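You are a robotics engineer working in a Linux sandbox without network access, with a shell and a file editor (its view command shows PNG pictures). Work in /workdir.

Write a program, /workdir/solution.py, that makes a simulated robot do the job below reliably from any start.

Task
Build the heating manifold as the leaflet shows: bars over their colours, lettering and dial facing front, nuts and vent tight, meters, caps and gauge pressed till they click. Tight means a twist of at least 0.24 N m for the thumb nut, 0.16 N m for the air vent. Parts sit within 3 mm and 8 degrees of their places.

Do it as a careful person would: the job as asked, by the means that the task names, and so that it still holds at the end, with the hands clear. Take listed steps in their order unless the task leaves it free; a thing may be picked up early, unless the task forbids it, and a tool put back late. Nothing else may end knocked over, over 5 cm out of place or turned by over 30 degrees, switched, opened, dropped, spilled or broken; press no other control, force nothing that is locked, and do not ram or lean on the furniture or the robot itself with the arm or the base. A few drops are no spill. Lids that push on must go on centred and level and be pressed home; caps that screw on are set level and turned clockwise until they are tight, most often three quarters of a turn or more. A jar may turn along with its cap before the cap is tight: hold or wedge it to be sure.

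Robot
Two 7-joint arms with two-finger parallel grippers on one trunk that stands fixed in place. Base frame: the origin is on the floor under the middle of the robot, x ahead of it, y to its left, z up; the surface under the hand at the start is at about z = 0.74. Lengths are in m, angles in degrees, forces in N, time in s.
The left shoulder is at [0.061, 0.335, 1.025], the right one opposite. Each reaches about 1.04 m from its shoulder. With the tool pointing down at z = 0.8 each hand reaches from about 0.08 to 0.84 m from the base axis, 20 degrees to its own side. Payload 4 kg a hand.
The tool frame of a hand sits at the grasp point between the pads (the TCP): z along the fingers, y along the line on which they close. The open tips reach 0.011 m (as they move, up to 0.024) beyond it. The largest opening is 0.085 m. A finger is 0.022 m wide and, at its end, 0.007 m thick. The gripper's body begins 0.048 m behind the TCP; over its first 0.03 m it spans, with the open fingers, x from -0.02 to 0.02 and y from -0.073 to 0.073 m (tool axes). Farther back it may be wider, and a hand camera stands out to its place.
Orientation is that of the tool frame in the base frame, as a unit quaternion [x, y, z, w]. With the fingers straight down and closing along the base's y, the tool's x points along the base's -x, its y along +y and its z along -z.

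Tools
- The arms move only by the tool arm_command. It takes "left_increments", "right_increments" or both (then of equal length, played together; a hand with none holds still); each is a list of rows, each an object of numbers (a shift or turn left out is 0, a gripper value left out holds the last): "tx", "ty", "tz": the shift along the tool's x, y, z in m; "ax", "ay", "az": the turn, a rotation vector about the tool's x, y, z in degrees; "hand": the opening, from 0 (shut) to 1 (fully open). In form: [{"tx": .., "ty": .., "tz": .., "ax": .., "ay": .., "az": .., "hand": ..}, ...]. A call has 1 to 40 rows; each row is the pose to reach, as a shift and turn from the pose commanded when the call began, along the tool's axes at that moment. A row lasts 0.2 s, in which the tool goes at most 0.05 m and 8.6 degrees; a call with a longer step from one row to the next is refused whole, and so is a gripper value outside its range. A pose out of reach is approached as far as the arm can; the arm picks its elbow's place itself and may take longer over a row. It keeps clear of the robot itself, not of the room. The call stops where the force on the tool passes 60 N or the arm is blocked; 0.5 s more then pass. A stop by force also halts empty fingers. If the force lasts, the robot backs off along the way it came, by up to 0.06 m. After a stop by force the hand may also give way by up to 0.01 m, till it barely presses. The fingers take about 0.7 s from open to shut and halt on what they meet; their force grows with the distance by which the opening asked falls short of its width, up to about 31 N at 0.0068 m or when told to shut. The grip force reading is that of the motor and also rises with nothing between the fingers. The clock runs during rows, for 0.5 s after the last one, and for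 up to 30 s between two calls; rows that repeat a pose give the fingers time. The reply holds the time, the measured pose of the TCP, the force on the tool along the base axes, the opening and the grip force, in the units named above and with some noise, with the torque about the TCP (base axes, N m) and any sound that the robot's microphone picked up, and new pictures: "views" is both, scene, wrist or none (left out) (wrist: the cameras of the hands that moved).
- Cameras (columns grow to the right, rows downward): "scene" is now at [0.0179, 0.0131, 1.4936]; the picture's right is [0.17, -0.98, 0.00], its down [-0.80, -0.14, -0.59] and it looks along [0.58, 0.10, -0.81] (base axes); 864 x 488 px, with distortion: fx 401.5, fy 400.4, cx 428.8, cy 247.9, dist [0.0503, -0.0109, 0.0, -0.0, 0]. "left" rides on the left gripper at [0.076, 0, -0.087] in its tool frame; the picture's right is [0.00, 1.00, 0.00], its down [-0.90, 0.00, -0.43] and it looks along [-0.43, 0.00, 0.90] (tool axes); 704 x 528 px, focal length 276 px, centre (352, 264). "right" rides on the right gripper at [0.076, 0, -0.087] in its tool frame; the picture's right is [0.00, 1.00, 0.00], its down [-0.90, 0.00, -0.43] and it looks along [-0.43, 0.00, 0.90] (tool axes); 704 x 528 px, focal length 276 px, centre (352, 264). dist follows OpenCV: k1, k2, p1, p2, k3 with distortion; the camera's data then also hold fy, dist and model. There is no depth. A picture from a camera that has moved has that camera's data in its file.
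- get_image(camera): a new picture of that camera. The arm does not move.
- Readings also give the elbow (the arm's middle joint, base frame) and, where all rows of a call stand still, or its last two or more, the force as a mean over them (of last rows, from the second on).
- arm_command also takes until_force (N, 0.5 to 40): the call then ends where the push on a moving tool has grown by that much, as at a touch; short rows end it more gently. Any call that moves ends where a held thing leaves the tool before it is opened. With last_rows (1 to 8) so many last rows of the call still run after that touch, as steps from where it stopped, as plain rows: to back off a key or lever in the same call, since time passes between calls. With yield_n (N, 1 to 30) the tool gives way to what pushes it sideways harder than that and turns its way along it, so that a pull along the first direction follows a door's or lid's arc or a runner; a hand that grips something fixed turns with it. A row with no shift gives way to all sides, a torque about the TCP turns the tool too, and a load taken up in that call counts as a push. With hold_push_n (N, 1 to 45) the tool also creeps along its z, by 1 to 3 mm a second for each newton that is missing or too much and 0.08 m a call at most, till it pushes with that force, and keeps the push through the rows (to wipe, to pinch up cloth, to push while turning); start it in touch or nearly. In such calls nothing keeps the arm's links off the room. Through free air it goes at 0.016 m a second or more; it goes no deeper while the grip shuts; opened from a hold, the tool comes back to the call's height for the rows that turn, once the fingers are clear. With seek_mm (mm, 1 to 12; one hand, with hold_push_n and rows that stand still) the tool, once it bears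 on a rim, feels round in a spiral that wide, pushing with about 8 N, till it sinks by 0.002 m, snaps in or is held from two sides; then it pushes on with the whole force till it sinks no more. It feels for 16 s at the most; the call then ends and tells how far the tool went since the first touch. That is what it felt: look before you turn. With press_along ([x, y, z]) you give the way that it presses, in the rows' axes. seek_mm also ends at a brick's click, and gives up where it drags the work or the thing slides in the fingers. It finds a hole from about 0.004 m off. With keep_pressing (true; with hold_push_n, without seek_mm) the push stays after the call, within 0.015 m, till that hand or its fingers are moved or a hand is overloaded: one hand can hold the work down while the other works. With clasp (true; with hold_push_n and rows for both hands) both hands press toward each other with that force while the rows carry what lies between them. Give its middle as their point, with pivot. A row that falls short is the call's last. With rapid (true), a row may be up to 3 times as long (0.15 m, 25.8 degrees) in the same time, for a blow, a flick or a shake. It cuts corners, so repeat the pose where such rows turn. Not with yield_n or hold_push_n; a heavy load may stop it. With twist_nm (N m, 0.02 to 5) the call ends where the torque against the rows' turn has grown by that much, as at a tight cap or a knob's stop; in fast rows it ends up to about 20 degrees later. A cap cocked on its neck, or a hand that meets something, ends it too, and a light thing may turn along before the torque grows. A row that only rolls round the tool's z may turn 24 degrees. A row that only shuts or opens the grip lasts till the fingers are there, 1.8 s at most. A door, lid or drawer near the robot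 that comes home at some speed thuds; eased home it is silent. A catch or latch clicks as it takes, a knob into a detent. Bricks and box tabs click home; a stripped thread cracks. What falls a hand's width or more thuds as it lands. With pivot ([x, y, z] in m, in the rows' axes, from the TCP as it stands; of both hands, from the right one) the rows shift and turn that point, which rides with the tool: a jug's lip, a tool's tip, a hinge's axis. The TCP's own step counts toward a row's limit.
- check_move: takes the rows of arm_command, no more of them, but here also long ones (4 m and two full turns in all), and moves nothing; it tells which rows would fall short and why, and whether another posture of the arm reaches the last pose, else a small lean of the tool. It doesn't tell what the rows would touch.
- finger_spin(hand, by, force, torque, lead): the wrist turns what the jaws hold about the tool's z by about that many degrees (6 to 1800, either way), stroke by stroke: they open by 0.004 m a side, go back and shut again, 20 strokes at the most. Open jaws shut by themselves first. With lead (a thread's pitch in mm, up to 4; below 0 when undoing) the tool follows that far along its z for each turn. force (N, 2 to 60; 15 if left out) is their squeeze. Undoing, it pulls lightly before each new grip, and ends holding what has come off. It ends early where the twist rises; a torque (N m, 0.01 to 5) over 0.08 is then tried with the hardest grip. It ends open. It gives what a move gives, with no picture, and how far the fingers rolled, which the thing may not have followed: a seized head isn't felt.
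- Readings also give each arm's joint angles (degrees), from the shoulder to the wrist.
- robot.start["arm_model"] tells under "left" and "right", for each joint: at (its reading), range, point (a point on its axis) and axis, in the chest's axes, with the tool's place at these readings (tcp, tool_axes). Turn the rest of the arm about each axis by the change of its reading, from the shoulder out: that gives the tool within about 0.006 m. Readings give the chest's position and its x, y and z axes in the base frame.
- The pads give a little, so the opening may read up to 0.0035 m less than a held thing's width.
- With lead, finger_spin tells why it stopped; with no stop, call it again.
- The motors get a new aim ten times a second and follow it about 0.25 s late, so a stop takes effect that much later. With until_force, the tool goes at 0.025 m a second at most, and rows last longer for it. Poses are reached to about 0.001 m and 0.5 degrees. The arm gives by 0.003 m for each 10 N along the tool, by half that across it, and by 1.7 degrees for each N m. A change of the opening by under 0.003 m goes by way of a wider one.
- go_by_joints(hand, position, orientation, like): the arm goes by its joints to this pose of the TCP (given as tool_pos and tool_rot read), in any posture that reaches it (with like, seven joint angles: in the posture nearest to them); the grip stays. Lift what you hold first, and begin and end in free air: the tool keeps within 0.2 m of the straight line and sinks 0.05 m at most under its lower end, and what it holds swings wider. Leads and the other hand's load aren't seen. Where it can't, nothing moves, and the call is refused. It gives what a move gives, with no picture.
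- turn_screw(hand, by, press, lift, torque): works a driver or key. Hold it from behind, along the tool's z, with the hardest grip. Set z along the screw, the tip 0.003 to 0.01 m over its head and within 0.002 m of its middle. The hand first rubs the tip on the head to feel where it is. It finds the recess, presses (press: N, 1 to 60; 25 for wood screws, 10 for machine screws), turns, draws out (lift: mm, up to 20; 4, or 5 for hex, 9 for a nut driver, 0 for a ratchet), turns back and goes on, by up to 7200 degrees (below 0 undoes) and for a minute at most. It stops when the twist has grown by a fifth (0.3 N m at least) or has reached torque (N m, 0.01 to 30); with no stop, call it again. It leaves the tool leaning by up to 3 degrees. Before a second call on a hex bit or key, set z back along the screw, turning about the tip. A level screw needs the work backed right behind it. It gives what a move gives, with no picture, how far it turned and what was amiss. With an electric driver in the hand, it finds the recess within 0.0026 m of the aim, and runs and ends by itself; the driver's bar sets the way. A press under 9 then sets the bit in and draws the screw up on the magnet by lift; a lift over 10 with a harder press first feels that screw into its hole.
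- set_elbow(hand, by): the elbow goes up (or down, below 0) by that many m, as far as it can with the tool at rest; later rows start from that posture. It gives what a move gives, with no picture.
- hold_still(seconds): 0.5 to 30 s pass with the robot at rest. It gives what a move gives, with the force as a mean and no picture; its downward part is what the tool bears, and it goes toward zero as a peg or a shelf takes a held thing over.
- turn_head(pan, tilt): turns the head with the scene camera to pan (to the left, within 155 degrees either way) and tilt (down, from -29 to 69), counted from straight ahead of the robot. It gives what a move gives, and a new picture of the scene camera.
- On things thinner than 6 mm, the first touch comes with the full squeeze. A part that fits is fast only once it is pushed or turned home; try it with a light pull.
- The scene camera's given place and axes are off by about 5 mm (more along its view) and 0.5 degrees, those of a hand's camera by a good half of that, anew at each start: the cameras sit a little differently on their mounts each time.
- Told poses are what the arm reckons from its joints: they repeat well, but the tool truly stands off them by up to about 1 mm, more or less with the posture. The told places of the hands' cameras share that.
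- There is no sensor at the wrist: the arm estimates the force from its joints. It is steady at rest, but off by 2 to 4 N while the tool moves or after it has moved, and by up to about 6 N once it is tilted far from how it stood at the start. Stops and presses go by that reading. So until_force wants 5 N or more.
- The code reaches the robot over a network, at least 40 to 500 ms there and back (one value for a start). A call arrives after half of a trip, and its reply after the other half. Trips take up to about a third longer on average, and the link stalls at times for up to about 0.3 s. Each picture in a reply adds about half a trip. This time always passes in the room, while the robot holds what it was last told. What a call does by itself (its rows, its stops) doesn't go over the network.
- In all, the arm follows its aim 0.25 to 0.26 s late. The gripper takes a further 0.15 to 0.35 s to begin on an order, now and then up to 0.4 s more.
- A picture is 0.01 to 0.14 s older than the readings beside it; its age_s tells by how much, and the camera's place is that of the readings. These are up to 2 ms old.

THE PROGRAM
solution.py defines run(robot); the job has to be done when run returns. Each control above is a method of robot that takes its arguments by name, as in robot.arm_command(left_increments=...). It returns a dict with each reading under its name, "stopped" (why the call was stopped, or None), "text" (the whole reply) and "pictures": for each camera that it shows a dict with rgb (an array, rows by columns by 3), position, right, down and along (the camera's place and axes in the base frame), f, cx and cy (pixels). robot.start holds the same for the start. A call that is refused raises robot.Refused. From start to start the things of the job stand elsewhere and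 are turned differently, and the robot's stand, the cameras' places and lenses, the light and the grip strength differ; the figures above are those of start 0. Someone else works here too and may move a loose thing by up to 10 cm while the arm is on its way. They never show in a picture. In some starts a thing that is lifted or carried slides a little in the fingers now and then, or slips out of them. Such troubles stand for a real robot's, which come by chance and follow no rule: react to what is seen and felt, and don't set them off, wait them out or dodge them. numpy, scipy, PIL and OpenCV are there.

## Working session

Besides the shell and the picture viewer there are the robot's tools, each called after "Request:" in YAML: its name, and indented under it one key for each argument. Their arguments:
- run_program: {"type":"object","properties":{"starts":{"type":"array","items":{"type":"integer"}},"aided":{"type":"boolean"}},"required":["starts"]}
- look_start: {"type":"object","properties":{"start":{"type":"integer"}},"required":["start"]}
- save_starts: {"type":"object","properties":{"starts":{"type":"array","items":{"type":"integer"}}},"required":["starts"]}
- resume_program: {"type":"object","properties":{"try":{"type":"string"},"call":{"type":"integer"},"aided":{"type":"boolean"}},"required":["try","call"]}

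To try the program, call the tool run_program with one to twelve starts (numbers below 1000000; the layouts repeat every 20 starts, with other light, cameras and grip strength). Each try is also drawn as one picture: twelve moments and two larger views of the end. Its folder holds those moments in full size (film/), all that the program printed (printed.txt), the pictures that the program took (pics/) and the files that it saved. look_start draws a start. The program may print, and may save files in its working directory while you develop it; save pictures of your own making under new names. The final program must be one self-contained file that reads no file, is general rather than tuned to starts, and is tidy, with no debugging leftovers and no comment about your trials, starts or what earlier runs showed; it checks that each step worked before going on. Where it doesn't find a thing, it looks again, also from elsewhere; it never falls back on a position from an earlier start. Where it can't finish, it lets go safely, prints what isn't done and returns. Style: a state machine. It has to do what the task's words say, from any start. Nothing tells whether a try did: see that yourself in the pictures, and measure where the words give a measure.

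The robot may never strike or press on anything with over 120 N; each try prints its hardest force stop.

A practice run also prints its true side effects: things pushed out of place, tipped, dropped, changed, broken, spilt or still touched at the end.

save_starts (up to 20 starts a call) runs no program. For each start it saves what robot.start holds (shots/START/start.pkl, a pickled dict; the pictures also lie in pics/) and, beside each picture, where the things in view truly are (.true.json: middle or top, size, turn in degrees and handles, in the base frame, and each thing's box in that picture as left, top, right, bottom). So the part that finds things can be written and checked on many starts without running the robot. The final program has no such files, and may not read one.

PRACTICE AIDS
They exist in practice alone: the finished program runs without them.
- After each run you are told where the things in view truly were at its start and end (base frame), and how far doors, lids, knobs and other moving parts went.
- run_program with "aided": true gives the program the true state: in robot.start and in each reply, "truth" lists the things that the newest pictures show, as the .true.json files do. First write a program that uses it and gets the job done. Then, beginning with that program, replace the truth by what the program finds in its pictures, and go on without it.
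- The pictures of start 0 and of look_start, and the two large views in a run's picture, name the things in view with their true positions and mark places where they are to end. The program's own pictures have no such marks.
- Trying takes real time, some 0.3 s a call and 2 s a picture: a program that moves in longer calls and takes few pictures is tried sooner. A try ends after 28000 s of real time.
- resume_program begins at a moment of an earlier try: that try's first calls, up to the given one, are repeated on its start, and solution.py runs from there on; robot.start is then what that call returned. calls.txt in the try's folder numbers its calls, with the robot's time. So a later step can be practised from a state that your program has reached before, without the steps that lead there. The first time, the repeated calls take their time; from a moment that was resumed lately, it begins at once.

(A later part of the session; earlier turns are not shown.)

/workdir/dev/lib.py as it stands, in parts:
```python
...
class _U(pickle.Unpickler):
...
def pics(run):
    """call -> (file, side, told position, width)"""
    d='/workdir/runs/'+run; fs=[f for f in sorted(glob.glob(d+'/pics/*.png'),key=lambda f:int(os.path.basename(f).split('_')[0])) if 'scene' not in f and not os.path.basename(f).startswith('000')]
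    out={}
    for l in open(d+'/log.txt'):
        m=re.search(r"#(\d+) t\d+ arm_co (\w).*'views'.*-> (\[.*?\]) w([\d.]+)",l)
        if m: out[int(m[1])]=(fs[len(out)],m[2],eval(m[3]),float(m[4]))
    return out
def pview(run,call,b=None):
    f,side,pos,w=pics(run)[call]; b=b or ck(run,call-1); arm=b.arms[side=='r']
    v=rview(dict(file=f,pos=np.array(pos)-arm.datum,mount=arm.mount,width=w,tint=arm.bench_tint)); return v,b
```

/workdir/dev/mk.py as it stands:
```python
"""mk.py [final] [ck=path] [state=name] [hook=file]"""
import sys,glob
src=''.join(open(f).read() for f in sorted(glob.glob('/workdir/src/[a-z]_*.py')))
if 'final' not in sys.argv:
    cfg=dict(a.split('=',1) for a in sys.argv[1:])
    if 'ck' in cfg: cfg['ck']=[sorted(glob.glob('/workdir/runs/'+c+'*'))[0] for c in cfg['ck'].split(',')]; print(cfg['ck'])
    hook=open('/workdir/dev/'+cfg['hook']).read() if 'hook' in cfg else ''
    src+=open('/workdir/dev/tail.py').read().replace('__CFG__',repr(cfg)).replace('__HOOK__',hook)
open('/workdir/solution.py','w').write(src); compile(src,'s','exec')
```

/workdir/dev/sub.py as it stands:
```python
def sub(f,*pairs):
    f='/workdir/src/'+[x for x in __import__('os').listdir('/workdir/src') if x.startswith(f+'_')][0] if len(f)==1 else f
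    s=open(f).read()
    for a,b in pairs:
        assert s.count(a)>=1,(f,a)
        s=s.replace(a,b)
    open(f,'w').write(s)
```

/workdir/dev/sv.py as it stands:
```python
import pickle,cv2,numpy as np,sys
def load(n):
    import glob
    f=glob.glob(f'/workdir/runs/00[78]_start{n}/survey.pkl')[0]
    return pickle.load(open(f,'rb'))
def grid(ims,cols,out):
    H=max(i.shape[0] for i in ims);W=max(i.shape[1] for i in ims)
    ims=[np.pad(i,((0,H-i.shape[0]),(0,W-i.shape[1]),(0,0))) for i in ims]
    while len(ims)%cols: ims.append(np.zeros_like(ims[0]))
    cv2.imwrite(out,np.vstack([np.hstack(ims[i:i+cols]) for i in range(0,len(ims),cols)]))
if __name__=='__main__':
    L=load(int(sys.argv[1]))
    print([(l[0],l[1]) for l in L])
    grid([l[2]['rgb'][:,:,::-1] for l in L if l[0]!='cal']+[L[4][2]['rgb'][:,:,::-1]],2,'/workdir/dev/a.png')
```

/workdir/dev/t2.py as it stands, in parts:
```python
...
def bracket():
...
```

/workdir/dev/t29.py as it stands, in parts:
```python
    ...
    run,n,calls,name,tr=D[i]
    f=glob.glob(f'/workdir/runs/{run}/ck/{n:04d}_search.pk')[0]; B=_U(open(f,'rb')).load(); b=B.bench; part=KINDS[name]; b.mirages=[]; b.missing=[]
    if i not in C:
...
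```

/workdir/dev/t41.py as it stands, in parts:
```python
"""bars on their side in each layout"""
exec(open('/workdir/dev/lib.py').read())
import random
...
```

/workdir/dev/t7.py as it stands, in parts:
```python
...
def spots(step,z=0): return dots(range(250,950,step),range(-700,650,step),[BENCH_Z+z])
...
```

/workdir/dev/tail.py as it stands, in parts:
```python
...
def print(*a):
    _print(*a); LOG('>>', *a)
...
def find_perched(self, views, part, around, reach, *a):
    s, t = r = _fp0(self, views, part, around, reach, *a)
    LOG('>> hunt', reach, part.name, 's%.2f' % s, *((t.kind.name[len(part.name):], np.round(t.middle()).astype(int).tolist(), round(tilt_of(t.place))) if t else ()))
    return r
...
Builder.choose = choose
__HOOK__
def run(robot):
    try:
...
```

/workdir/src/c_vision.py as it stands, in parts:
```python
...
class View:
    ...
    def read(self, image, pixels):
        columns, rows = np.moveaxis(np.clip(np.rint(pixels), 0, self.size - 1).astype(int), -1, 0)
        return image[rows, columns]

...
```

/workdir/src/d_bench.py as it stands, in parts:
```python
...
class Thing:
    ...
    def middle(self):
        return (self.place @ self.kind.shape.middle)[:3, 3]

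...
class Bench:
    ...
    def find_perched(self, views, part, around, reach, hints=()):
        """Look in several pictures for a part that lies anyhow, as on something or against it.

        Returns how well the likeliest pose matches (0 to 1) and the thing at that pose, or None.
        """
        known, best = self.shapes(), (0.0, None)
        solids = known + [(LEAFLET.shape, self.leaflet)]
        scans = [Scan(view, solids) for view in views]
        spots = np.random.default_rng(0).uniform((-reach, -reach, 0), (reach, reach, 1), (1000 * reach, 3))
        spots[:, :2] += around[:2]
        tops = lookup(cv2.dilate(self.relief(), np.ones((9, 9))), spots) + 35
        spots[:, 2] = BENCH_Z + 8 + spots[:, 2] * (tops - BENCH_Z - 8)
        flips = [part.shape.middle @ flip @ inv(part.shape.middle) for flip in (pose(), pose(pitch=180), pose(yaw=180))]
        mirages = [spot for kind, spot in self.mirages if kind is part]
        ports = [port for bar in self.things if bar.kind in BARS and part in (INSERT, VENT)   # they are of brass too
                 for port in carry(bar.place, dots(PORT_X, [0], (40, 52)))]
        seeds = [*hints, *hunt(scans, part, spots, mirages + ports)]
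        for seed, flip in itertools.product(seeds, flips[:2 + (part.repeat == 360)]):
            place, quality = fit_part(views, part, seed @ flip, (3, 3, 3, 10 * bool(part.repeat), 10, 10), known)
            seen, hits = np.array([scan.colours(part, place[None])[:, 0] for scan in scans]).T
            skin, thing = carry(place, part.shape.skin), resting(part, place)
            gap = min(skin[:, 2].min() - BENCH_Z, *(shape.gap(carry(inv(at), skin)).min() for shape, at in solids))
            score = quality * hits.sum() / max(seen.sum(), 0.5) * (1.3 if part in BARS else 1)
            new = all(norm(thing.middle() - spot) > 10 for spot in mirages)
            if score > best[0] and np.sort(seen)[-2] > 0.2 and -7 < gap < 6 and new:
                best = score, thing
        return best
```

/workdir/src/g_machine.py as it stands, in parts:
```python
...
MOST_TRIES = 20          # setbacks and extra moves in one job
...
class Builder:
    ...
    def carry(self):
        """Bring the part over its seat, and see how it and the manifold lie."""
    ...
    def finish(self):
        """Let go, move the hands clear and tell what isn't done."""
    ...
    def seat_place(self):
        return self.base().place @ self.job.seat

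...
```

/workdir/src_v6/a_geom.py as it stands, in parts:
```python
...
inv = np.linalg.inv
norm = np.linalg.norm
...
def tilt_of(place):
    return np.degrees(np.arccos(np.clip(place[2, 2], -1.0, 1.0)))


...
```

```bash
cd /workdir; python3 - <<'E'
s=open('dev/tail.py').read()
s=s.replace('''__HOOK__
''','''def _run(self, state):
    while state != self.finish:
        try: state = state()
        except StopIteration: raise
        except Exception as setback:
            if not isinstance(setback, Setback): print(traceback.format_exc())
            print(f"{self.job.name if self.job else 'survey'}: {setback}")
            self.tries += 1
            state = self.recover if self.tries < MOST_TRIES + 3 else self.finish
    self.finish()
Builder.run = _run
__HOOK__
''')
open('dev/tail.py','w').write(s)
E
cat > /tmp/t57.py <<'E'
exec(open('/workdir/dev/lib.py').read())
for a in sys.argv[1:]:
    run,n=a.split(':'); run=run.replace('_','_start'); n=int(n)
    B=_U(open(glob.glob(f'/workdir/runs/{run}/ck/{n:04d}_search.pk')[0],'rb')).load(); b=B.bench
    part=B.job.kind; spot=B.spots[0][0]
    calls=[c for c in pics(run) if c>n][:2]; views=[pview(run,c,B)[0] for c in calls]
    t=time.time(); s,th=b.find_perched(views,part,spot,130,[B.seat_place()])
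    print(a,part.name,'%.2f'%s,th and (th.kind.name,th.middle().round(),carry(inv(b.bracket.place),th.middle()).round(),round(tilt_of(th.place))),'%.0fs'%(time.time()-t))
E
python3 /tmp/t57.py 034_8:271 034_8:297 034_8:344 034_8:420; grep "T valve insert" runs/034_start8/log.txt | sed -n 4,12p
```

```text
034_8:271 insert 0.68 ('insert', array([452., -31., 767.]), array([-59., -27.,  28.]), 39) 1s
034_8:297 insert 0.49 ('insert upside down', array([456., -51., 829.]), array([-69., -46.,  89.]), 16) 1s
034_8:344 insert 0.38 ('insert upside down', array([459., -49., 840.]), array([-66., -46., 100.]), 3) 1s
034_8:420 insert 0.45 ('insert', array([463., -47., 847.]), array([-61., -47., 107.]), 33) 1s
        T valve insert [765, 20, 776, 166, 1]
        T valve insert [566, 17, 856, -133, 6]
        T valve insert [390, 13, 863, -79, 3]
        T valve insert [392, 13, 845, -79, 3]
        T valve insert [392, 13, 828, -79, 3]
        T valve insert [392, 13, 828, -80, 0]
        T valve insert [459, -367, 777, 61, 0]
        T valve insert [451, -32, 762, 56, 86]
        T valve insert [683, -344, 777, -31, 0]
```

```bash
cd /workdir; cat > /tmp/p4.py <<'E'
exec(open('/workdir/dev/sub.py').read())
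sub('d',
('''            new = all(norm(thing.middle() - spot) > 10 for spot in mirages)
''','''            decoys = mirages if any(seed is hint for hint in hints) else mirages + ports
            new = all(norm(thing.middle() - spot) > 10 for spot in decoys)
'''))
E
python3 /tmp/p4.py; python3 dev/mk.py final; python3 /tmp/t57.py 034_8:271 034_8:297 034_8:344 034_8:420; rm -rf src_v6; cp -r src src_v6; python3 dev/mk.py hook=h_mix.py p=gauge:0.35,vent:0.35,bar:0.15,strap:0.3,nut:0.35,insert:0.3 rest=0.2 seed=7
```

```text
034_8:271 insert 0.68 ('insert', array([452., -31., 767.]), array([-59., -27.,  28.]), 39) 1s
034_8:297 insert 0.49 ('insert upside down', array([456., -51., 829.]), array([-69., -46.,  89.]), 16) 1s
034_8:344 insert 0.38 ('insert upside down', array([459., -49., 840.]), array([-66., -46., 100.]), 3) 1s
034_8:420 insert 0.45 ('insert', array([463., -47., 847.]), array([-61., -47., 107.]), 33) 1s
```

Request:
run_program:
  starts: [12,13,14,15,16,17,18,19,420,421,422,423]
  aided: true

```text
start 12: the program ran to its end; ended at 1571 s after 735 calls; force stops 0; side effects: none; picture: runs/036_start12/film.png
truly, at the start (base frame, m): manifold bracket middle [0.586, -0.035, 0.789], turned 96.0 degrees; red manifold bar middle [0.798, 0.319, 0.78], turned -90.0 degrees; blue manifold bar middle [0.726, 0.319, 0.78], turned -90.0 degrees; clamp strap middle [0.536, 0.161, 0.748], turned 82.0 degrees; clamp strap middle [0.493, 0.268, 0.748], turned 107.0 degrees; red lock collar middle [0.742, -0.543, 0.752], turned 0.0 degrees; valve insert middle [0.454, -0.419, 0.755], turned 8.0 degrees; red lock collar middle [0.515, -0.478, 0.752], turned -126.0 degrees; valve insert middle [0.838, -0.339, 0.755], turned 11.0 degrees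; red lock collar middle [0.807, -0.503, 0.752], turned 109.0 degrees; valve insert middle [0.428, -0.288, 0.755], turned 73.0 degrees; thumb nut middle [0.556, 0.378, 0.749], turned -125.0 degrees; thumb nut middle [0.661, 0.271, 0.749], turned 55.0 degrees; flow meter middle [0.758, -0.247, 0.775], turned -88.0 degrees; blue valve cap middle [0.557, -0.289, 0.759], turned 9.0 degrees; flow meter middle [0.76, -0.307, 0.775], turned -88.0 degrees
truly, at the end (base frame, m): manifold bracket middle [0.586, -0.035, 0.789], turned 96.0 degrees; red manifold bar middle [0.631, -0.03, 0.794], turned 96.0 degrees; blue manifold bar middle [0.541, -0.041, 0.794], turned 96.0 degrees; clamp strap middle [0.598, -0.159, 0.814], turned 97.0 degrees; clamp strap middle [0.574, 0.089, 0.814], turned 97.0 degrees; red lock collar middle [0.633, -0.058, 0.824], turned 81.0 degrees; red lock collar middle [0.628, -0.008, 0.824], turned -81.0 degrees; thumb nut middle [0.573, 0.089, 0.838], turned -167.0 degrees; thumb nut middle [0.598, -0.16, 0.838], turned 16.0 degrees; flow meter middle [0.638, -0.107, 0.844], turned -83.0 degrees; blue valve cap middle [0.549, -0.119, 0.831], turned 75.0 degrees; flow meter middle [0.633, -0.057, 0.844], turned -24.0 degrees; blue valve cap middle [0.544, -0.069, 0.831], turned -15.0 degrees; flow meter middle [0.629, -0.008, 0.844], turned 34.0 degrees; blue valve cap middle [0.539, -0.019, 0.831], turned -113.0 degrees; pressure gauge middle [0.623, 0.046, 0.849], turned 96.0 degrees
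HOOK skip collar 1 not found
The manifold is built.

start 13: the program ran to its end; ended at 2312 s after 908 calls; force stops 0; side effects: none; picture: runs/036_start13/film.png
truly, at the start (base frame, m): manifold bracket middle [0.609, 0.008, 0.789], turned -88.0 degrees; red manifold bar middle [0.789, 0.362, 0.78], turned -87.0 degrees; blue manifold bar middle [0.717, 0.358, 0.78], turned -87.0 degrees; clamp strap middle [0.494, 0.275, 0.748], turned -48.0 degrees; clamp strap middle [0.742, 0.045, 0.748], turned 0.0 degrees; red lock collar middle [0.752, -0.064, 0.752], turned 69.0 degrees; valve insert middle [0.547, -0.241, 0.755], turned -33.0 degrees; red lock collar middle [0.746, -0.494, 0.752], turned 6.0 degrees; valve insert middle [0.743, -0.117, 0.755], turned -161.0 degrees; red lock collar middle [0.687, -0.519, 0.752], turned 150.0 degrees; valve insert middle [0.462, -0.32, 0.755], turned 10.0 degrees; thumb nut middle [0.636, 0.347, 0.749], turned -105.0 degrees; thumb nut middle [0.645, 0.417, 0.749], turned 85.0 degrees; flow meter middle [0.78, -0.225, 0.775], turned -92.0 degrees; blue valve cap middle [0.525, -0.188, 0.759], turned -87.0 degrees; flow meter middle [0.778, -0.285, 0.775], turned -92.0 degrees
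truly, at the end (base frame, m): manifold bracket middle [0.609, 0.008, 0.789], turned -88.0 degrees; red manifold bar middle [0.563, 0.008, 0.794], turned -88.0 degrees; blue manifold bar middle [0.654, 0.008, 0.794], turned -88.0 degrees; clamp strap middle [0.613, -0.117, 0.814], turned 91.0 degrees; clamp strap middle [0.713, 0.103, 0.784], turned 67.0 degrees; red lock collar middle [0.561, 0.086, 0.824], turned 107.0 degrees; red lock collar middle [0.562, 0.036, 0.824], turned 66.0 degrees; red lock collar middle [0.599, -0.073, 0.769], turned 92.0 degrees; thumb nut middle [0.604, 0.133, 0.838], turned -133.0 degrees; thumb nut middle [0.614, -0.117, 0.838], turned 30.0 degrees; flow meter middle [0.56, 0.086, 0.844], turned -30.0 degrees; blue valve cap middle [0.651, 0.086, 0.831], turned -40.0 degrees; flow meter middle [0.562, 0.036, 0.844], turned -31.0 degrees; blue valve cap middle [0.655, -0.014, 0.831], turned -32.0 degrees; flow meter middle [0.564, -0.014, 0.844], turned -89.0 degrees; blue valve cap middle [0.653, 0.036, 0.831], turned 167.0 degrees
HOOK skip strap 1 not found
HOOK skip collar 3 tries
The manifold is built.

start 14: the program ran to its end; ended at 1251 s after 522 calls; force stops 0; side effects: none; picture: runs/036_start14/film.png
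truly, at the start (base frame, m): manifold bracket middle [0.596, 0.045, 0.789], turned 157.0 degrees; red manifold bar middle [0.732, 0.395, 0.78], turned -88.0 degrees; blue manifold bar middle [0.66, 0.393, 0.78], turned -88.0 degrees; clamp strap middle [0.491, 0.279, 0.748], turned -11.0 degrees; clamp strap middle [0.323, 0.407, 0.748], turned -177.0 degrees; red lock collar middle [0.523, -0.408, 0.752], turned 93.0 degrees; valve insert middle [0.395, -0.329, 0.755], turned -155.0 degrees; red lock collar middle [0.673, -0.444, 0.752], turned -108.0 degrees; valve insert middle [0.814, -0.291, 0.755], turned -74.0 degrees; red lock collar middle [0.685, -0.508, 0.752], turned -130.0 degrees; valve insert middle [0.549, -0.288, 0.755], turned -51.0 degrees; thumb nut middle [0.51, 0.435, 0.749], turned -122.0 degrees; thumb nut middle [0.576, 0.49, 0.749], turned -113.0 degrees; flow meter middle [0.732, -0.175, 0.775], turned -90.0 degrees; blue valve cap middle [0.5, -0.182, 0.759], turned 36.0 degrees; flow meter middle [0.732, -0.235, 0.775], turned -90.0 degrees
truly, at the end (base frame, m): manifold bracket middle [0.596, 0.045, 0.789], turned 157.0 degrees; red manifold bar middle [0.614, 0.086, 0.794], turned 158.0 degrees; blue manifold bar middle [0.579, 0.003, 0.794], turned 157.0 degrees; clamp strap middle [0.712, -0.003, 0.814], turned -22.0 degrees; clamp strap middle [0.481, 0.093, 0.814], turned -22.0 degrees; red lock collar middle [0.686, 0.056, 0.824], turned 115.0 degrees; red lock collar middle [0.64, 0.075, 0.824], turned -101.0 degrees; red lock collar middle [0.593, 0.095, 0.824], turned -107.0 degrees; thumb nut middle [0.711, -0.003, 0.838], turned -130.0 degrees; thumb nut middle [0.48, 0.093, 0.838], turned -150.0 degrees; flow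 meter middle [0.639, 0.076, 0.844], turned 96.0 degrees; blue valve cap middle [0.605, -0.007, 0.831], turned 29.0 degrees; flow meter middle [0.686, 0.057, 0.844], turned -82.0 degrees; blue valve cap middle [0.651, -0.026, 0.831], turned 139.0 degrees; flow meter middle [0.593, 0.095, 0.844], turned -143.0 degrees; blue valve cap middle [0.559, 0.012, 0.831], turned -117.0 degrees
The manifold is built.

start 15: the program ran to its end; ended at 1376 s after 544 calls; force stops 0; side effects: none; picture: runs/036_start15/film.png
truly, at the start (base frame, m): manifold bracket middle [0.557, 0.049, 0.789], turned -89.0 degrees; red manifold bar middle [0.758, 0.444, 0.78], turned -79.0 degrees; blue manifold bar middle [0.688, 0.43, 0.78], turned -79.0 degrees; clamp strap middle [0.4, 0.054, 0.748], turned 36.0 degrees; clamp strap middle [0.526, 0.539, 0.748], turned -119.0 degrees; red lock collar middle [0.352, -0.222, 0.752], turned -62.0 degrees; valve insert middle [0.822, -0.373, 0.755], turned 29.0 degrees; red lock collar middle [0.441, -0.342, 0.752], turned 154.0 degrees; valve insert middle [0.519, -0.138, 0.755], turned 157.0 degrees; red lock collar middle [0.825, -0.27, 0.752], turned 179.0 degrees; valve insert middle [0.679, -0.074, 0.755], turned -132.0 degrees; thumb nut middle [0.521, 0.368, 0.749], turned -68.0 degrees; thumb nut middle [0.573, 0.445, 0.749], turned -57.0 degrees; flow meter middle [0.732, -0.175, 0.775], turned -90.0 degrees; blue valve cap middle [0.519, -0.194, 0.759], turned -73.0 degrees; flow meter middle [0.732, -0.235, 0.775], turned -90.0 degrees
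truly, at the end (base frame, m): manifold bracket middle [0.557, 0.049, 0.789], turned -89.0 degrees; red manifold bar middle [0.512, 0.048, 0.794], turned -89.0 degrees; blue manifold bar middle [0.601, 0.051, 0.794], turned -89.0 degrees; clamp strap middle [0.554, 0.175, 0.814], turned 92.0 degrees; clamp strap middle [0.56, -0.075, 0.814], turned -88.0 degrees; red lock collar middle [0.511, 0.126, 0.824], turned -1.0 degrees; red lock collar middle [0.512, 0.076, 0.824], turned -146.0 degrees; red lock collar middle [0.513, 0.026, 0.824], turned -120.0 degrees; thumb nut middle [0.554, 0.174, 0.838], turned -83.0 degrees; thumb nut middle [0.559, -0.076, 0.838], turned -116.0 degrees; flow meter middle [0.51, 0.126, 0.844], turned -95.0 degrees; blue valve cap middle [0.6, 0.129, 0.831], turned -87.0 degrees; flow meter middle [0.511, 0.076, 0.844], turned -28.0 degrees; blue valve cap middle [0.601, 0.079, 0.831], turned -44.0 degrees; flow meter middle [0.512, 0.026, 0.844], turned 33.0 degrees; blue valve cap middle [0.602, 0.029, 0.831], turned -24.0 degrees
The manifold is built.

start 16: the program ran to its end; ended at 1313 s after 623 calls; force stops 0; side effects: none; picture: runs/036_start16/film.png
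truly, at the start (base frame, m): manifold bracket middle [0.646, -0.007, 0.789], turned -89.0 degrees; red manifold bar middle [0.788, 0.379, 0.78], turned -91.0 degrees; blue manifold bar middle [0.716, 0.38, 0.78], turned -91.0 degrees; clamp strap middle [0.447, 0.149, 0.748], turned 97.0 degrees; clamp strap middle [0.378, 0.297, 0.748], turned 143.0 degrees; red lock collar middle [0.4, -0.236, 0.752], turned -13.0 degrees; valve insert middle [0.661, -0.46, 0.755], turned 63.0 degrees; red lock collar middle [0.46, -0.314, 0.752], turned -41.0 degrees; valve insert middle [0.801, -0.113, 0.755], turned 175.0 degrees; red lock collar middle [0.455, -0.085, 0.752], turned 115.0 degrees; valve insert middle [0.604, -0.447, 0.755], turned -99.0 degrees; thumb nut middle [0.573, 0.398, 0.749], turned 85.0 degrees; thumb nut middle [0.63, 0.319, 0.749], turned -119.0 degrees; flow meter middle [0.792, -0.224, 0.775], turned -92.0 degrees; blue valve cap middle [0.608, -0.212, 0.759], turned -99.0 degrees; flow meter middle [0.79, -0.284, 0.775], turned -92.0 degrees
truly, at the end (base frame, m): manifold bracket middle [0.646, -0.007, 0.789], turned -89.0 degrees; red manifold bar middle [0.601, -0.006, 0.794], turned -89.0 degrees; blue manifold bar middle [0.691, -0.007, 0.794], turned -89.0 degrees; clamp strap middle [0.644, 0.118, 0.814], turned -91.0 degrees; clamp strap middle [0.649, -0.131, 0.814], turned -91.0 degrees; red lock collar middle [0.6, 0.022, 0.824], turned 34.0 degrees; red lock collar middle [0.601, -0.028, 0.824], turned 20.0 degrees; red lock collar middle [0.599, 0.072, 0.824], turned 145.0 degrees; thumb nut middle [0.649, -0.132, 0.838], turned 41.0 degrees; thumb nut middle [0.644, 0.118, 0.838], turned -133.0 degrees; flow meter middle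 [0.599, 0.072, 0.844], turned -17.0 degrees; blue valve cap middle [0.69, 0.071, 0.831], turned -96.0 degrees; flow meter middle [0.6, 0.022, 0.844], turned -25.0 degrees; blue valve cap middle [0.691, 0.021, 0.831], turned -53.0 degrees; flow meter middle [0.601, -0.028, 0.844], turned -28.0 degrees; blue valve cap middle [0.692, -0.029, 0.831], turned -2.0 degrees
The manifold is built.

start 17: the program ran to its end; ended at 2119 s after 851 calls; force stops 0; side effects: none; picture: runs/036_start17/film.png
truly, at the start (base frame, m): manifold bracket middle [0.58, 0.068, 0.789], turned -90.0 degrees; red manifold bar middle [0.735, 0.406, 0.78], turned -86.0 degrees; blue manifold bar middle [0.663, 0.401, 0.78], turned -86.0 degrees; clamp strap middle [0.471, 0.292, 0.748], turned 0.0 degrees; clamp strap middle [0.375, 0.355, 0.748], turned -89.0 degrees; red lock collar middle [0.38, 0.023, 0.752], turned 29.0 degrees; valve insert middle [0.614, -0.416, 0.755], turned 164.0 degrees; red lock collar middle [0.763, -0.434, 0.752], turned 81.0 degrees; valve insert middle [0.631, -0.28, 0.755], turned 44.0 degrees; red lock collar middle [0.589, -0.138, 0.752], turned -112.0 degrees; valve insert middle [0.835, -0.23, 0.755], turned 120.0 degrees; thumb nut middle [0.559, 0.342, 0.749], turned 73.0 degrees; thumb nut middle [0.488, 0.451, 0.749], turned 103.0 degrees; flow meter middle [0.735, -0.178, 0.775], turned -91.0 degrees; blue valve cap middle [0.517, -0.202, 0.759], turned -115.0 degrees; flow meter middle [0.734, -0.238, 0.775], turned -91.0 degrees
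truly, at the end (base frame, m): manifold bracket middle [0.58, 0.068, 0.789], turned -90.0 degrees; red manifold bar middle [0.535, 0.069, 0.794], turned -90.0 degrees; blue manifold bar middle [0.625, 0.068, 0.794], turned -90.0 degrees; clamp strap middle [0.581, 0.193, 0.814], turned 89.0 degrees; clamp strap middle [0.579, -0.056, 0.814], turned -90.0 degrees; red lock collar middle [0.536, 0.146, 0.824], turned 14.0 degrees; red lock collar middle [0.536, 0.047, 0.824], turned 156.0 degrees; red lock collar middle [0.536, 0.097, 0.824], turned -93.0 degrees; thumb nut middle [0.58, 0.193, 0.838], turned 59.0 degrees; thumb nut middle [0.604, 0.126, 0.768], turned 111.0 degrees; flow meter middle [0.536, 0.147, 0.844], turned -89.0 degrees; blue valve cap middle [0.626, 0.146, 0.831], turned -130.0 degrees; flow meter middle [0.535, 0.097, 0.844], turned 150.0 degrees; blue valve cap middle [0.626, 0.096, 0.831], turned -45.0 degrees; flow meter middle [0.535, 0.047, 0.844], turned -90.0 degrees; blue valve cap middle [0.625, 0.046, 0.831], turned -89.0 degrees
HOOK skip thumb nut 2 not found
The manifold is built.

start 18: the program ran to its end; ended at 1845 s after 744 calls; force stops 0; side effects: none; picture: runs/036_start18/film.png
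truly, at the start (base frame, m): manifold bracket middle [0.518, 0.076, 0.789], turned -168.0 degrees; red manifold bar middle [0.73, 0.418, 0.78], turned -89.0 degrees; blue manifold bar middle [0.658, 0.417, 0.78], turned -89.0 degrees; clamp strap middle [0.521, 0.321, 0.748], turned -173.0 degrees; clamp strap middle [0.589, 0.277, 0.748], turned -3.0 degrees; red lock collar middle [0.589, -0.107, 0.752], turned -179.0 degrees; valve insert middle [0.642, -0.437, 0.755], turned -40.0 degrees; red lock collar middle [0.437, -0.34, 0.752], turned 123.0 degrees; valve insert middle [0.638, -0.092, 0.755], turned 53.0 degrees; red lock collar middle [0.334, -0.161, 0.752], turned 5.0 degrees; valve insert middle [0.81, -0.23, 0.755], turned -91.0 degrees; thumb nut middle [0.404, 0.341, 0.749], turned -100.0 degrees; thumb nut middle [0.581, 0.502, 0.749], turned -70.0 degrees; flow meter middle [0.72, -0.174, 0.775], turned -92.0 degrees; blue valve cap middle [0.526, -0.17, 0.759], turned -116.0 degrees; flow meter middle [0.718, -0.234, 0.775], turned -92.0 degrees
truly, at the end (base frame, m): manifold bracket middle [0.518, 0.076, 0.789], turned -168.0 degrees; red manifold bar middle [0.509, 0.12, 0.794], turned -168.0 degrees; blue manifold bar middle [0.527, 0.033, 0.794], turned -168.0 degrees; clamp strap middle [0.64, 0.103, 0.814], turned -168.0 degrees; clamp strap middle [0.395, 0.05, 0.814], turned -168.0 degrees; red lock collar middle [0.585, 0.137, 0.824], turned -152.0 degrees; red lock collar middle [0.487, 0.117, 0.824], turned 166.0 degrees; red lock collar middle [0.536, 0.127, 0.824], turned -43.0 degrees; thumb nut middle [0.64, 0.102, 0.838], turned -157.0 degrees; thumb nut middle [0.395, 0.05, 0.838], turned -133.0 degrees; flow meter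 middle [0.585, 0.137, 0.844], turned 12.0 degrees; blue valve cap middle [0.603, 0.049, 0.831], turned -90.0 degrees; flow meter middle [0.536, 0.126, 0.844], turned -47.0 degrees; blue valve cap middle [0.554, 0.039, 0.831], turned -40.0 degrees; flow meter middle [0.487, 0.116, 0.844], turned -48.0 degrees; blue valve cap middle [0.505, 0.028, 0.831], turned -13.0 degrees
The manifold is built.

start 19: the program ran to its end; ended at 2162 s after 934 calls; force stops 0; side effects: none; picture: runs/036_start19/film.png
truly, at the start (base frame, m): manifold bracket middle [0.496, -0.115, 0.789], turned -23.0 degrees; red manifold bar middle [0.735, 0.218, 0.78], turned -87.0 degrees; blue manifold bar middle [0.663, 0.214, 0.78], turned -87.0 degrees; clamp strap middle [0.407, 0.173, 0.748], turned -175.0 degrees; clamp strap middle [0.54, 0.129, 0.748], turned 11.0 degrees; red lock collar middle [0.337, -0.423, 0.752], turned 175.0 degrees; valve insert middle [0.702, -0.125, 0.755], turned 83.0 degrees; red lock collar middle [0.578, -0.643, 0.752], turned -3.0 degrees; valve insert middle [0.837, -0.357, 0.755], turned 148.0 degrees; red lock collar middle [0.451, -0.404, 0.752], turned -114.0 degrees; valve insert middle [0.831, -0.407, 0.755], turned -112.0 degrees; thumb nut middle [0.523, 0.253, 0.749], turned -114.0 degrees; thumb nut middle [0.588, 0.346, 0.749], turned -88.0 degrees; flow meter middle [0.731, -0.338, 0.775], turned -92.0 degrees; blue valve cap middle [0.528, -0.306, 0.759], turned -89.0 degrees; flow meter middle [0.728, -0.398, 0.775], turned -92.0 degrees
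truly, at the end (base frame, m): manifold bracket middle [0.496, -0.115, 0.789], turned -23.0 degrees; red manifold bar middle [0.479, -0.157, 0.794], turned -23.0 degrees; blue manifold bar middle [0.514, -0.074, 0.794], turned -22.0 degrees; clamp strap middle [0.381, -0.066, 0.814], turned 157.0 degrees; clamp strap middle [0.611, -0.163, 0.814], turned -23.0 degrees; red lock collar middle [0.454, -0.146, 0.824], turned -162.0 degrees; red lock collar middle [0.499, -0.165, 0.824], turned 33.0 degrees; red lock collar middle [0.408, -0.126, 0.824], turned -93.0 degrees; thumb nut middle [0.38, -0.067, 0.838], turned -153.0 degrees; thumb nut middle [0.611, -0.163, 0.838], turned -115.0 degrees; flow meter middle [0.408, -0.126, 0.844], turned -84.0 degrees; blue valve cap middle [0.442, -0.044, 0.831], turned -81.0 degrees; flow meter middle [0.454, -0.146, 0.844], turned -83.0 degrees; blue valve cap middle [0.488, -0.063, 0.831], turned 38.0 degrees; flow meter middle [0.508, -0.137, 0.762], turned -167.0 degrees; blue valve cap middle [0.535, -0.082, 0.831], turned -80.0 degrees
HOOK skip meter 3 not found
The manifold is built.

start 420: the program ran to its end; ended at 1700 s after 739 calls; force stops 0; side effects: none; picture: runs/036_start420/film.png
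truly, at the start (base frame, m): manifold bracket middle [0.616, 0.057, 0.789], turned -87.0 degrees; red manifold bar middle [0.738, 0.44, 0.78], turned -97.0 degrees; blue manifold bar middle [0.666, 0.449, 0.78], turned -97.0 degrees; clamp strap middle [0.464, 0.347, 0.748], turned 85.0 degrees; clamp strap middle [0.363, 0.064, 0.748], turned -169.0 degrees; red lock collar middle [0.482, 0.123, 0.752], turned 165.0 degrees; valve insert middle [0.438, -0.07, 0.755], turned 133.0 degrees; red lock collar middle [0.493, -0.203, 0.752], turned -5.0 degrees; valve insert middle [0.809, -0.411, 0.755], turned -171.0 degrees; red lock collar middle [0.826, -0.283, 0.752], turned -145.0 degrees; valve insert middle [0.638, -0.136, 0.755], turned -61.0 degrees; thumb nut middle [0.437, 0.448, 0.749], turned -100.0 degrees; thumb nut middle [0.545, 0.473, 0.749], turned -97.0 degrees; flow meter middle [0.735, -0.2, 0.775], turned -93.0 degrees; blue valve cap middle [0.561, -0.182, 0.759], turned 29.0 degrees; flow meter middle [0.732, -0.26, 0.775], turned -93.0 degrees
truly, at the end (base frame, m): manifold bracket middle [0.616, 0.057, 0.789], turned -87.0 degrees; red manifold bar middle [0.571, 0.055, 0.794], turned -87.0 degrees; blue manifold bar middle [0.661, 0.059, 0.794], turned -87.0 degrees; clamp strap middle [0.61, 0.181, 0.814], turned 93.0 degrees; clamp strap middle [0.623, -0.068, 0.814], turned 93.0 degrees; red lock collar middle [0.566, 0.134, 0.824], turned 153.0 degrees; red lock collar middle [0.57, 0.083, 0.824], turned 49.0 degrees; red lock collar middle [0.572, 0.033, 0.824], turned -102.0 degrees; thumb nut middle [0.481, 0.371, 0.749], turned 120.0 degrees; thumb nut middle [0.609, 0.181, 0.838], turned -123.0 degrees; flow meter middle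 [0.567, 0.133, 0.844], turned -87.0 degrees; blue valve cap middle [0.657, 0.137, 0.831], turned 17.0 degrees; flow meter middle [0.57, 0.083, 0.844], turned -15.0 degrees; blue valve cap middle [0.659, 0.087, 0.831], turned -147.0 degrees; flow meter middle [0.572, 0.033, 0.844], turned -84.0 degrees; blue valve cap middle [0.662, 0.037, 0.831], turned -7.0 degrees
HOOK skip thumb nut 2 not found
The manifold is built.

start 421: the program ran to its end; ended at 1731 s after 748 calls; force stops 0; side effects: none; picture: runs/036_start421/film.png
truly, at the start (base frame, m): manifold bracket middle [0.591, 0.057, 0.789], turned -24.0 degrees; red manifold bar middle [0.781, 0.37, 0.78], turned -88.0 degrees; blue manifold bar middle [0.709, 0.368, 0.78], turned -88.0 degrees; clamp strap middle [0.403, 0.309, 0.748], turned 70.0 degrees; clamp strap middle [0.426, 0.468, 0.748], turned 157.0 degrees; red lock collar middle [0.778, -0.419, 0.752], turned -118.0 degrees; valve insert middle [0.427, -0.342, 0.755], turned 29.0 degrees; red lock collar middle [0.564, -0.418, 0.752], turned -127.0 degrees; valve insert middle [0.884, -0.25, 0.755], turned -89.0 degrees; red lock collar middle [0.386, -0.224, 0.752], turned 114.0 degrees; valve insert middle [0.53, -0.119, 0.755], turned 7.0 degrees; thumb nut middle [0.556, 0.373, 0.749], turned -59.0 degrees; thumb nut middle [0.624, 0.341, 0.749], turned -22.0 degrees; flow meter middle [0.776, -0.133, 0.775], turned -92.0 degrees; blue valve cap middle [0.593, -0.142, 0.759], turned -92.0 degrees; flow meter middle [0.774, -0.193, 0.775], turned -92.0 degrees
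truly, at the end (base frame, m): manifold bracket middle [0.591, 0.057, 0.789], turned -24.0 degrees; red manifold bar middle [0.573, 0.017, 0.794], turned -24.0 degrees; blue manifold bar middle [0.611, 0.098, 0.794], turned -24.0 degrees; clamp strap middle [0.478, 0.108, 0.814], turned -24.0 degrees; clamp strap middle [0.706, 0.006, 0.814], turned 156.0 degrees; red lock collar middle [0.594, 0.008, 0.824], turned -112.0 degrees; valve insert middle [0.568, 0.098, 0.762], turned 24.0 degrees; red lock collar middle [0.547, 0.028, 0.824], turned -121.0 degrees; red lock collar middle [0.502, 0.049, 0.824], turned 92.0 degrees; thumb nut middle [0.705, 0.006, 0.838], turned -84.0 degrees; thumb nut middle [0.477, 0.108, 0.838], turned -54.0 degrees; flow meter middle [0.502, 0.049, 0.844], turned -25.0 degrees; blue valve cap middle [0.539, 0.129, 0.831], turned -71.0 degrees; flow meter middle [0.547, 0.028, 0.844], turned -24.0 degrees; blue valve cap middle [0.631, 0.088, 0.831], turned -83.0 degrees; flow meter middle [0.593, 0.008, 0.844], turned -79.0 degrees
HOOK skip insert 3 tries
The manifold is built.

start 422: the program ran to its end; ended at 1586 s after 656 calls; force stops 0; side effects: none; picture: runs/036_start422/film.png
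truly, at the start (base frame, m): manifold bracket middle [0.57, -0.075, 0.789], turned 24.0 degrees; red manifold bar middle [0.795, 0.257, 0.78], turned -90.0 degrees; blue manifold bar middle [0.723, 0.257, 0.78], turned -90.0 degrees; clamp strap middle [0.493, 0.174, 0.748], turned -124.0 degrees; clamp strap middle [0.387, 0.295, 0.748], turned -164.0 degrees; red lock collar middle [0.497, -0.345, 0.752], turned 43.0 degrees; valve insert middle [0.888, -0.392, 0.755], turned 96.0 degrees; red lock collar middle [0.524, -0.414, 0.752], turned -54.0 degrees; valve insert middle [0.603, -0.342, 0.755], turned 17.0 degrees; red lock collar middle [0.54, -0.569, 0.752], turned 121.0 degrees; valve insert middle [0.392, -0.339, 0.755], turned -92.0 degrees; thumb nut middle [0.5, 0.26, 0.749], turned -148.0 degrees; thumb nut middle [0.538, 0.334, 0.749], turned -142.0 degrees; flow meter middle [0.786, -0.331, 0.775], turned -88.0 degrees; blue valve cap middle [0.69, -0.253, 0.759], turned -7.0 degrees; flow meter middle [0.788, -0.391, 0.775], turned -88.0 degrees
truly, at the end (base frame, m): manifold bracket middle [0.57, -0.075, 0.789], turned 24.0 degrees; red manifold bar middle [0.589, -0.116, 0.794], turned 24.0 degrees; blue manifold bar middle [0.551, -0.034, 0.794], turned 24.0 degrees; clamp strap middle [0.456, -0.127, 0.814], turned -156.0 degrees; clamp strap middle [0.684, -0.024, 0.814], turned 24.0 degrees; red lock collar middle [0.518, -0.148, 0.824], turned 68.0 degrees; red lock collar middle [0.564, -0.128, 0.824], turned -15.0 degrees; red lock collar middle [0.608, -0.108, 0.824], turned 175.0 degrees; thumb nut middle [0.456, -0.126, 0.838], turned 175.0 degrees; thumb nut middle [0.684, -0.024, 0.838], turned -141.0 degrees; flow meter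 middle [0.518, -0.148, 0.844], turned -39.0 degrees; blue valve cap middle [0.48, -0.066, 0.831], turned 31.0 degrees; flow meter middle [0.563, -0.128, 0.844], turned -38.0 degrees; blue valve cap middle [0.526, -0.046, 0.831], turned 42.0 degrees; flow meter middle [0.609, -0.107, 0.844], turned -35.0 degrees; blue valve cap middle [0.572, -0.025, 0.831], turned -64.0 degrees
HOOK skip insert 3 not found
HOOK skip air vent tries
The manifold is built.

start 423: the program ran to its end; ended at 1290 s after 600 calls; force stops 0; side effects: none; picture: runs/036_start423/film.png
truly, at the start (base frame, m): manifold bracket middle [0.408, 0.132, 0.789], turned -165.0 degrees; red manifold bar middle [0.729, 0.401, 0.78], turned -87.0 degrees; blue manifold bar middle [0.658, 0.397, 0.78], turned -87.0 degrees; clamp strap middle [0.65, 0.027, 0.748], turned 42.0 degrees; clamp strap middle [0.438, 0.393, 0.748], turned -42.0 degrees; red lock collar middle [0.421, -0.117, 0.752], turned 107.0 degrees; valve insert middle [0.498, -0.084, 0.755], turned 162.0 degrees; red lock collar middle [0.657, -0.513, 0.752], turned 167.0 degrees; valve insert middle [0.621, -0.091, 0.755], turned 92.0 degrees; red lock collar middle [0.388, -0.434, 0.752], turned -59.0 degrees; valve insert middle [0.566, -0.434, 0.755], turned -85.0 degrees; thumb nut middle [0.581, 0.332, 0.749], turned -94.0 degrees; thumb nut middle [0.464, 0.291, 0.749], turned -79.0 degrees; flow meter middle [0.722, -0.233, 0.775], turned -85.0 degrees; blue valve cap middle [0.564, -0.247, 0.759], turned -97.0 degrees; flow meter middle [0.727, -0.292, 0.775], turned -85.0 degrees
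truly, at the end (base frame, m): manifold bracket middle [0.408, 0.132, 0.789], turned -165.0 degrees; red manifold bar middle [0.396, 0.175, 0.794], turned -165.0 degrees; blue manifold bar middle [0.42, 0.089, 0.794], turned -165.0 degrees; clamp strap middle [0.528, 0.164, 0.814], turned 16.0 degrees; clamp strap middle [0.287, 0.1, 0.814], turned -164.0 degrees; red lock collar middle [0.47, 0.195, 0.824], turned 136.0 degrees; red lock collar middle [0.375, 0.169, 0.824], turned -132.0 degrees; red lock collar middle [0.423, 0.181, 0.824], turned 0.0 degrees; thumb nut middle [0.529, 0.164, 0.838], turned -110.0 degrees; thumb nut middle [0.288, 0.1, 0.838], turned 11.0 degrees; flow meter middle [0.471, 0.195, 0.844], turned -44.0 degrees; blue valve cap middle [0.447, 0.096, 0.831], turned -66.0 degrees; flow meter middle [0.423, 0.182, 0.844], turned -45.0 degrees; blue valve cap middle [0.496, 0.109, 0.831], turned -90.0 degrees; flow meter middle [0.374, 0.169, 0.844], turned 15.0 degrees; blue valve cap middle [0.399, 0.083, 0.831], turned -19.0 degrees
The manifold is built.
```

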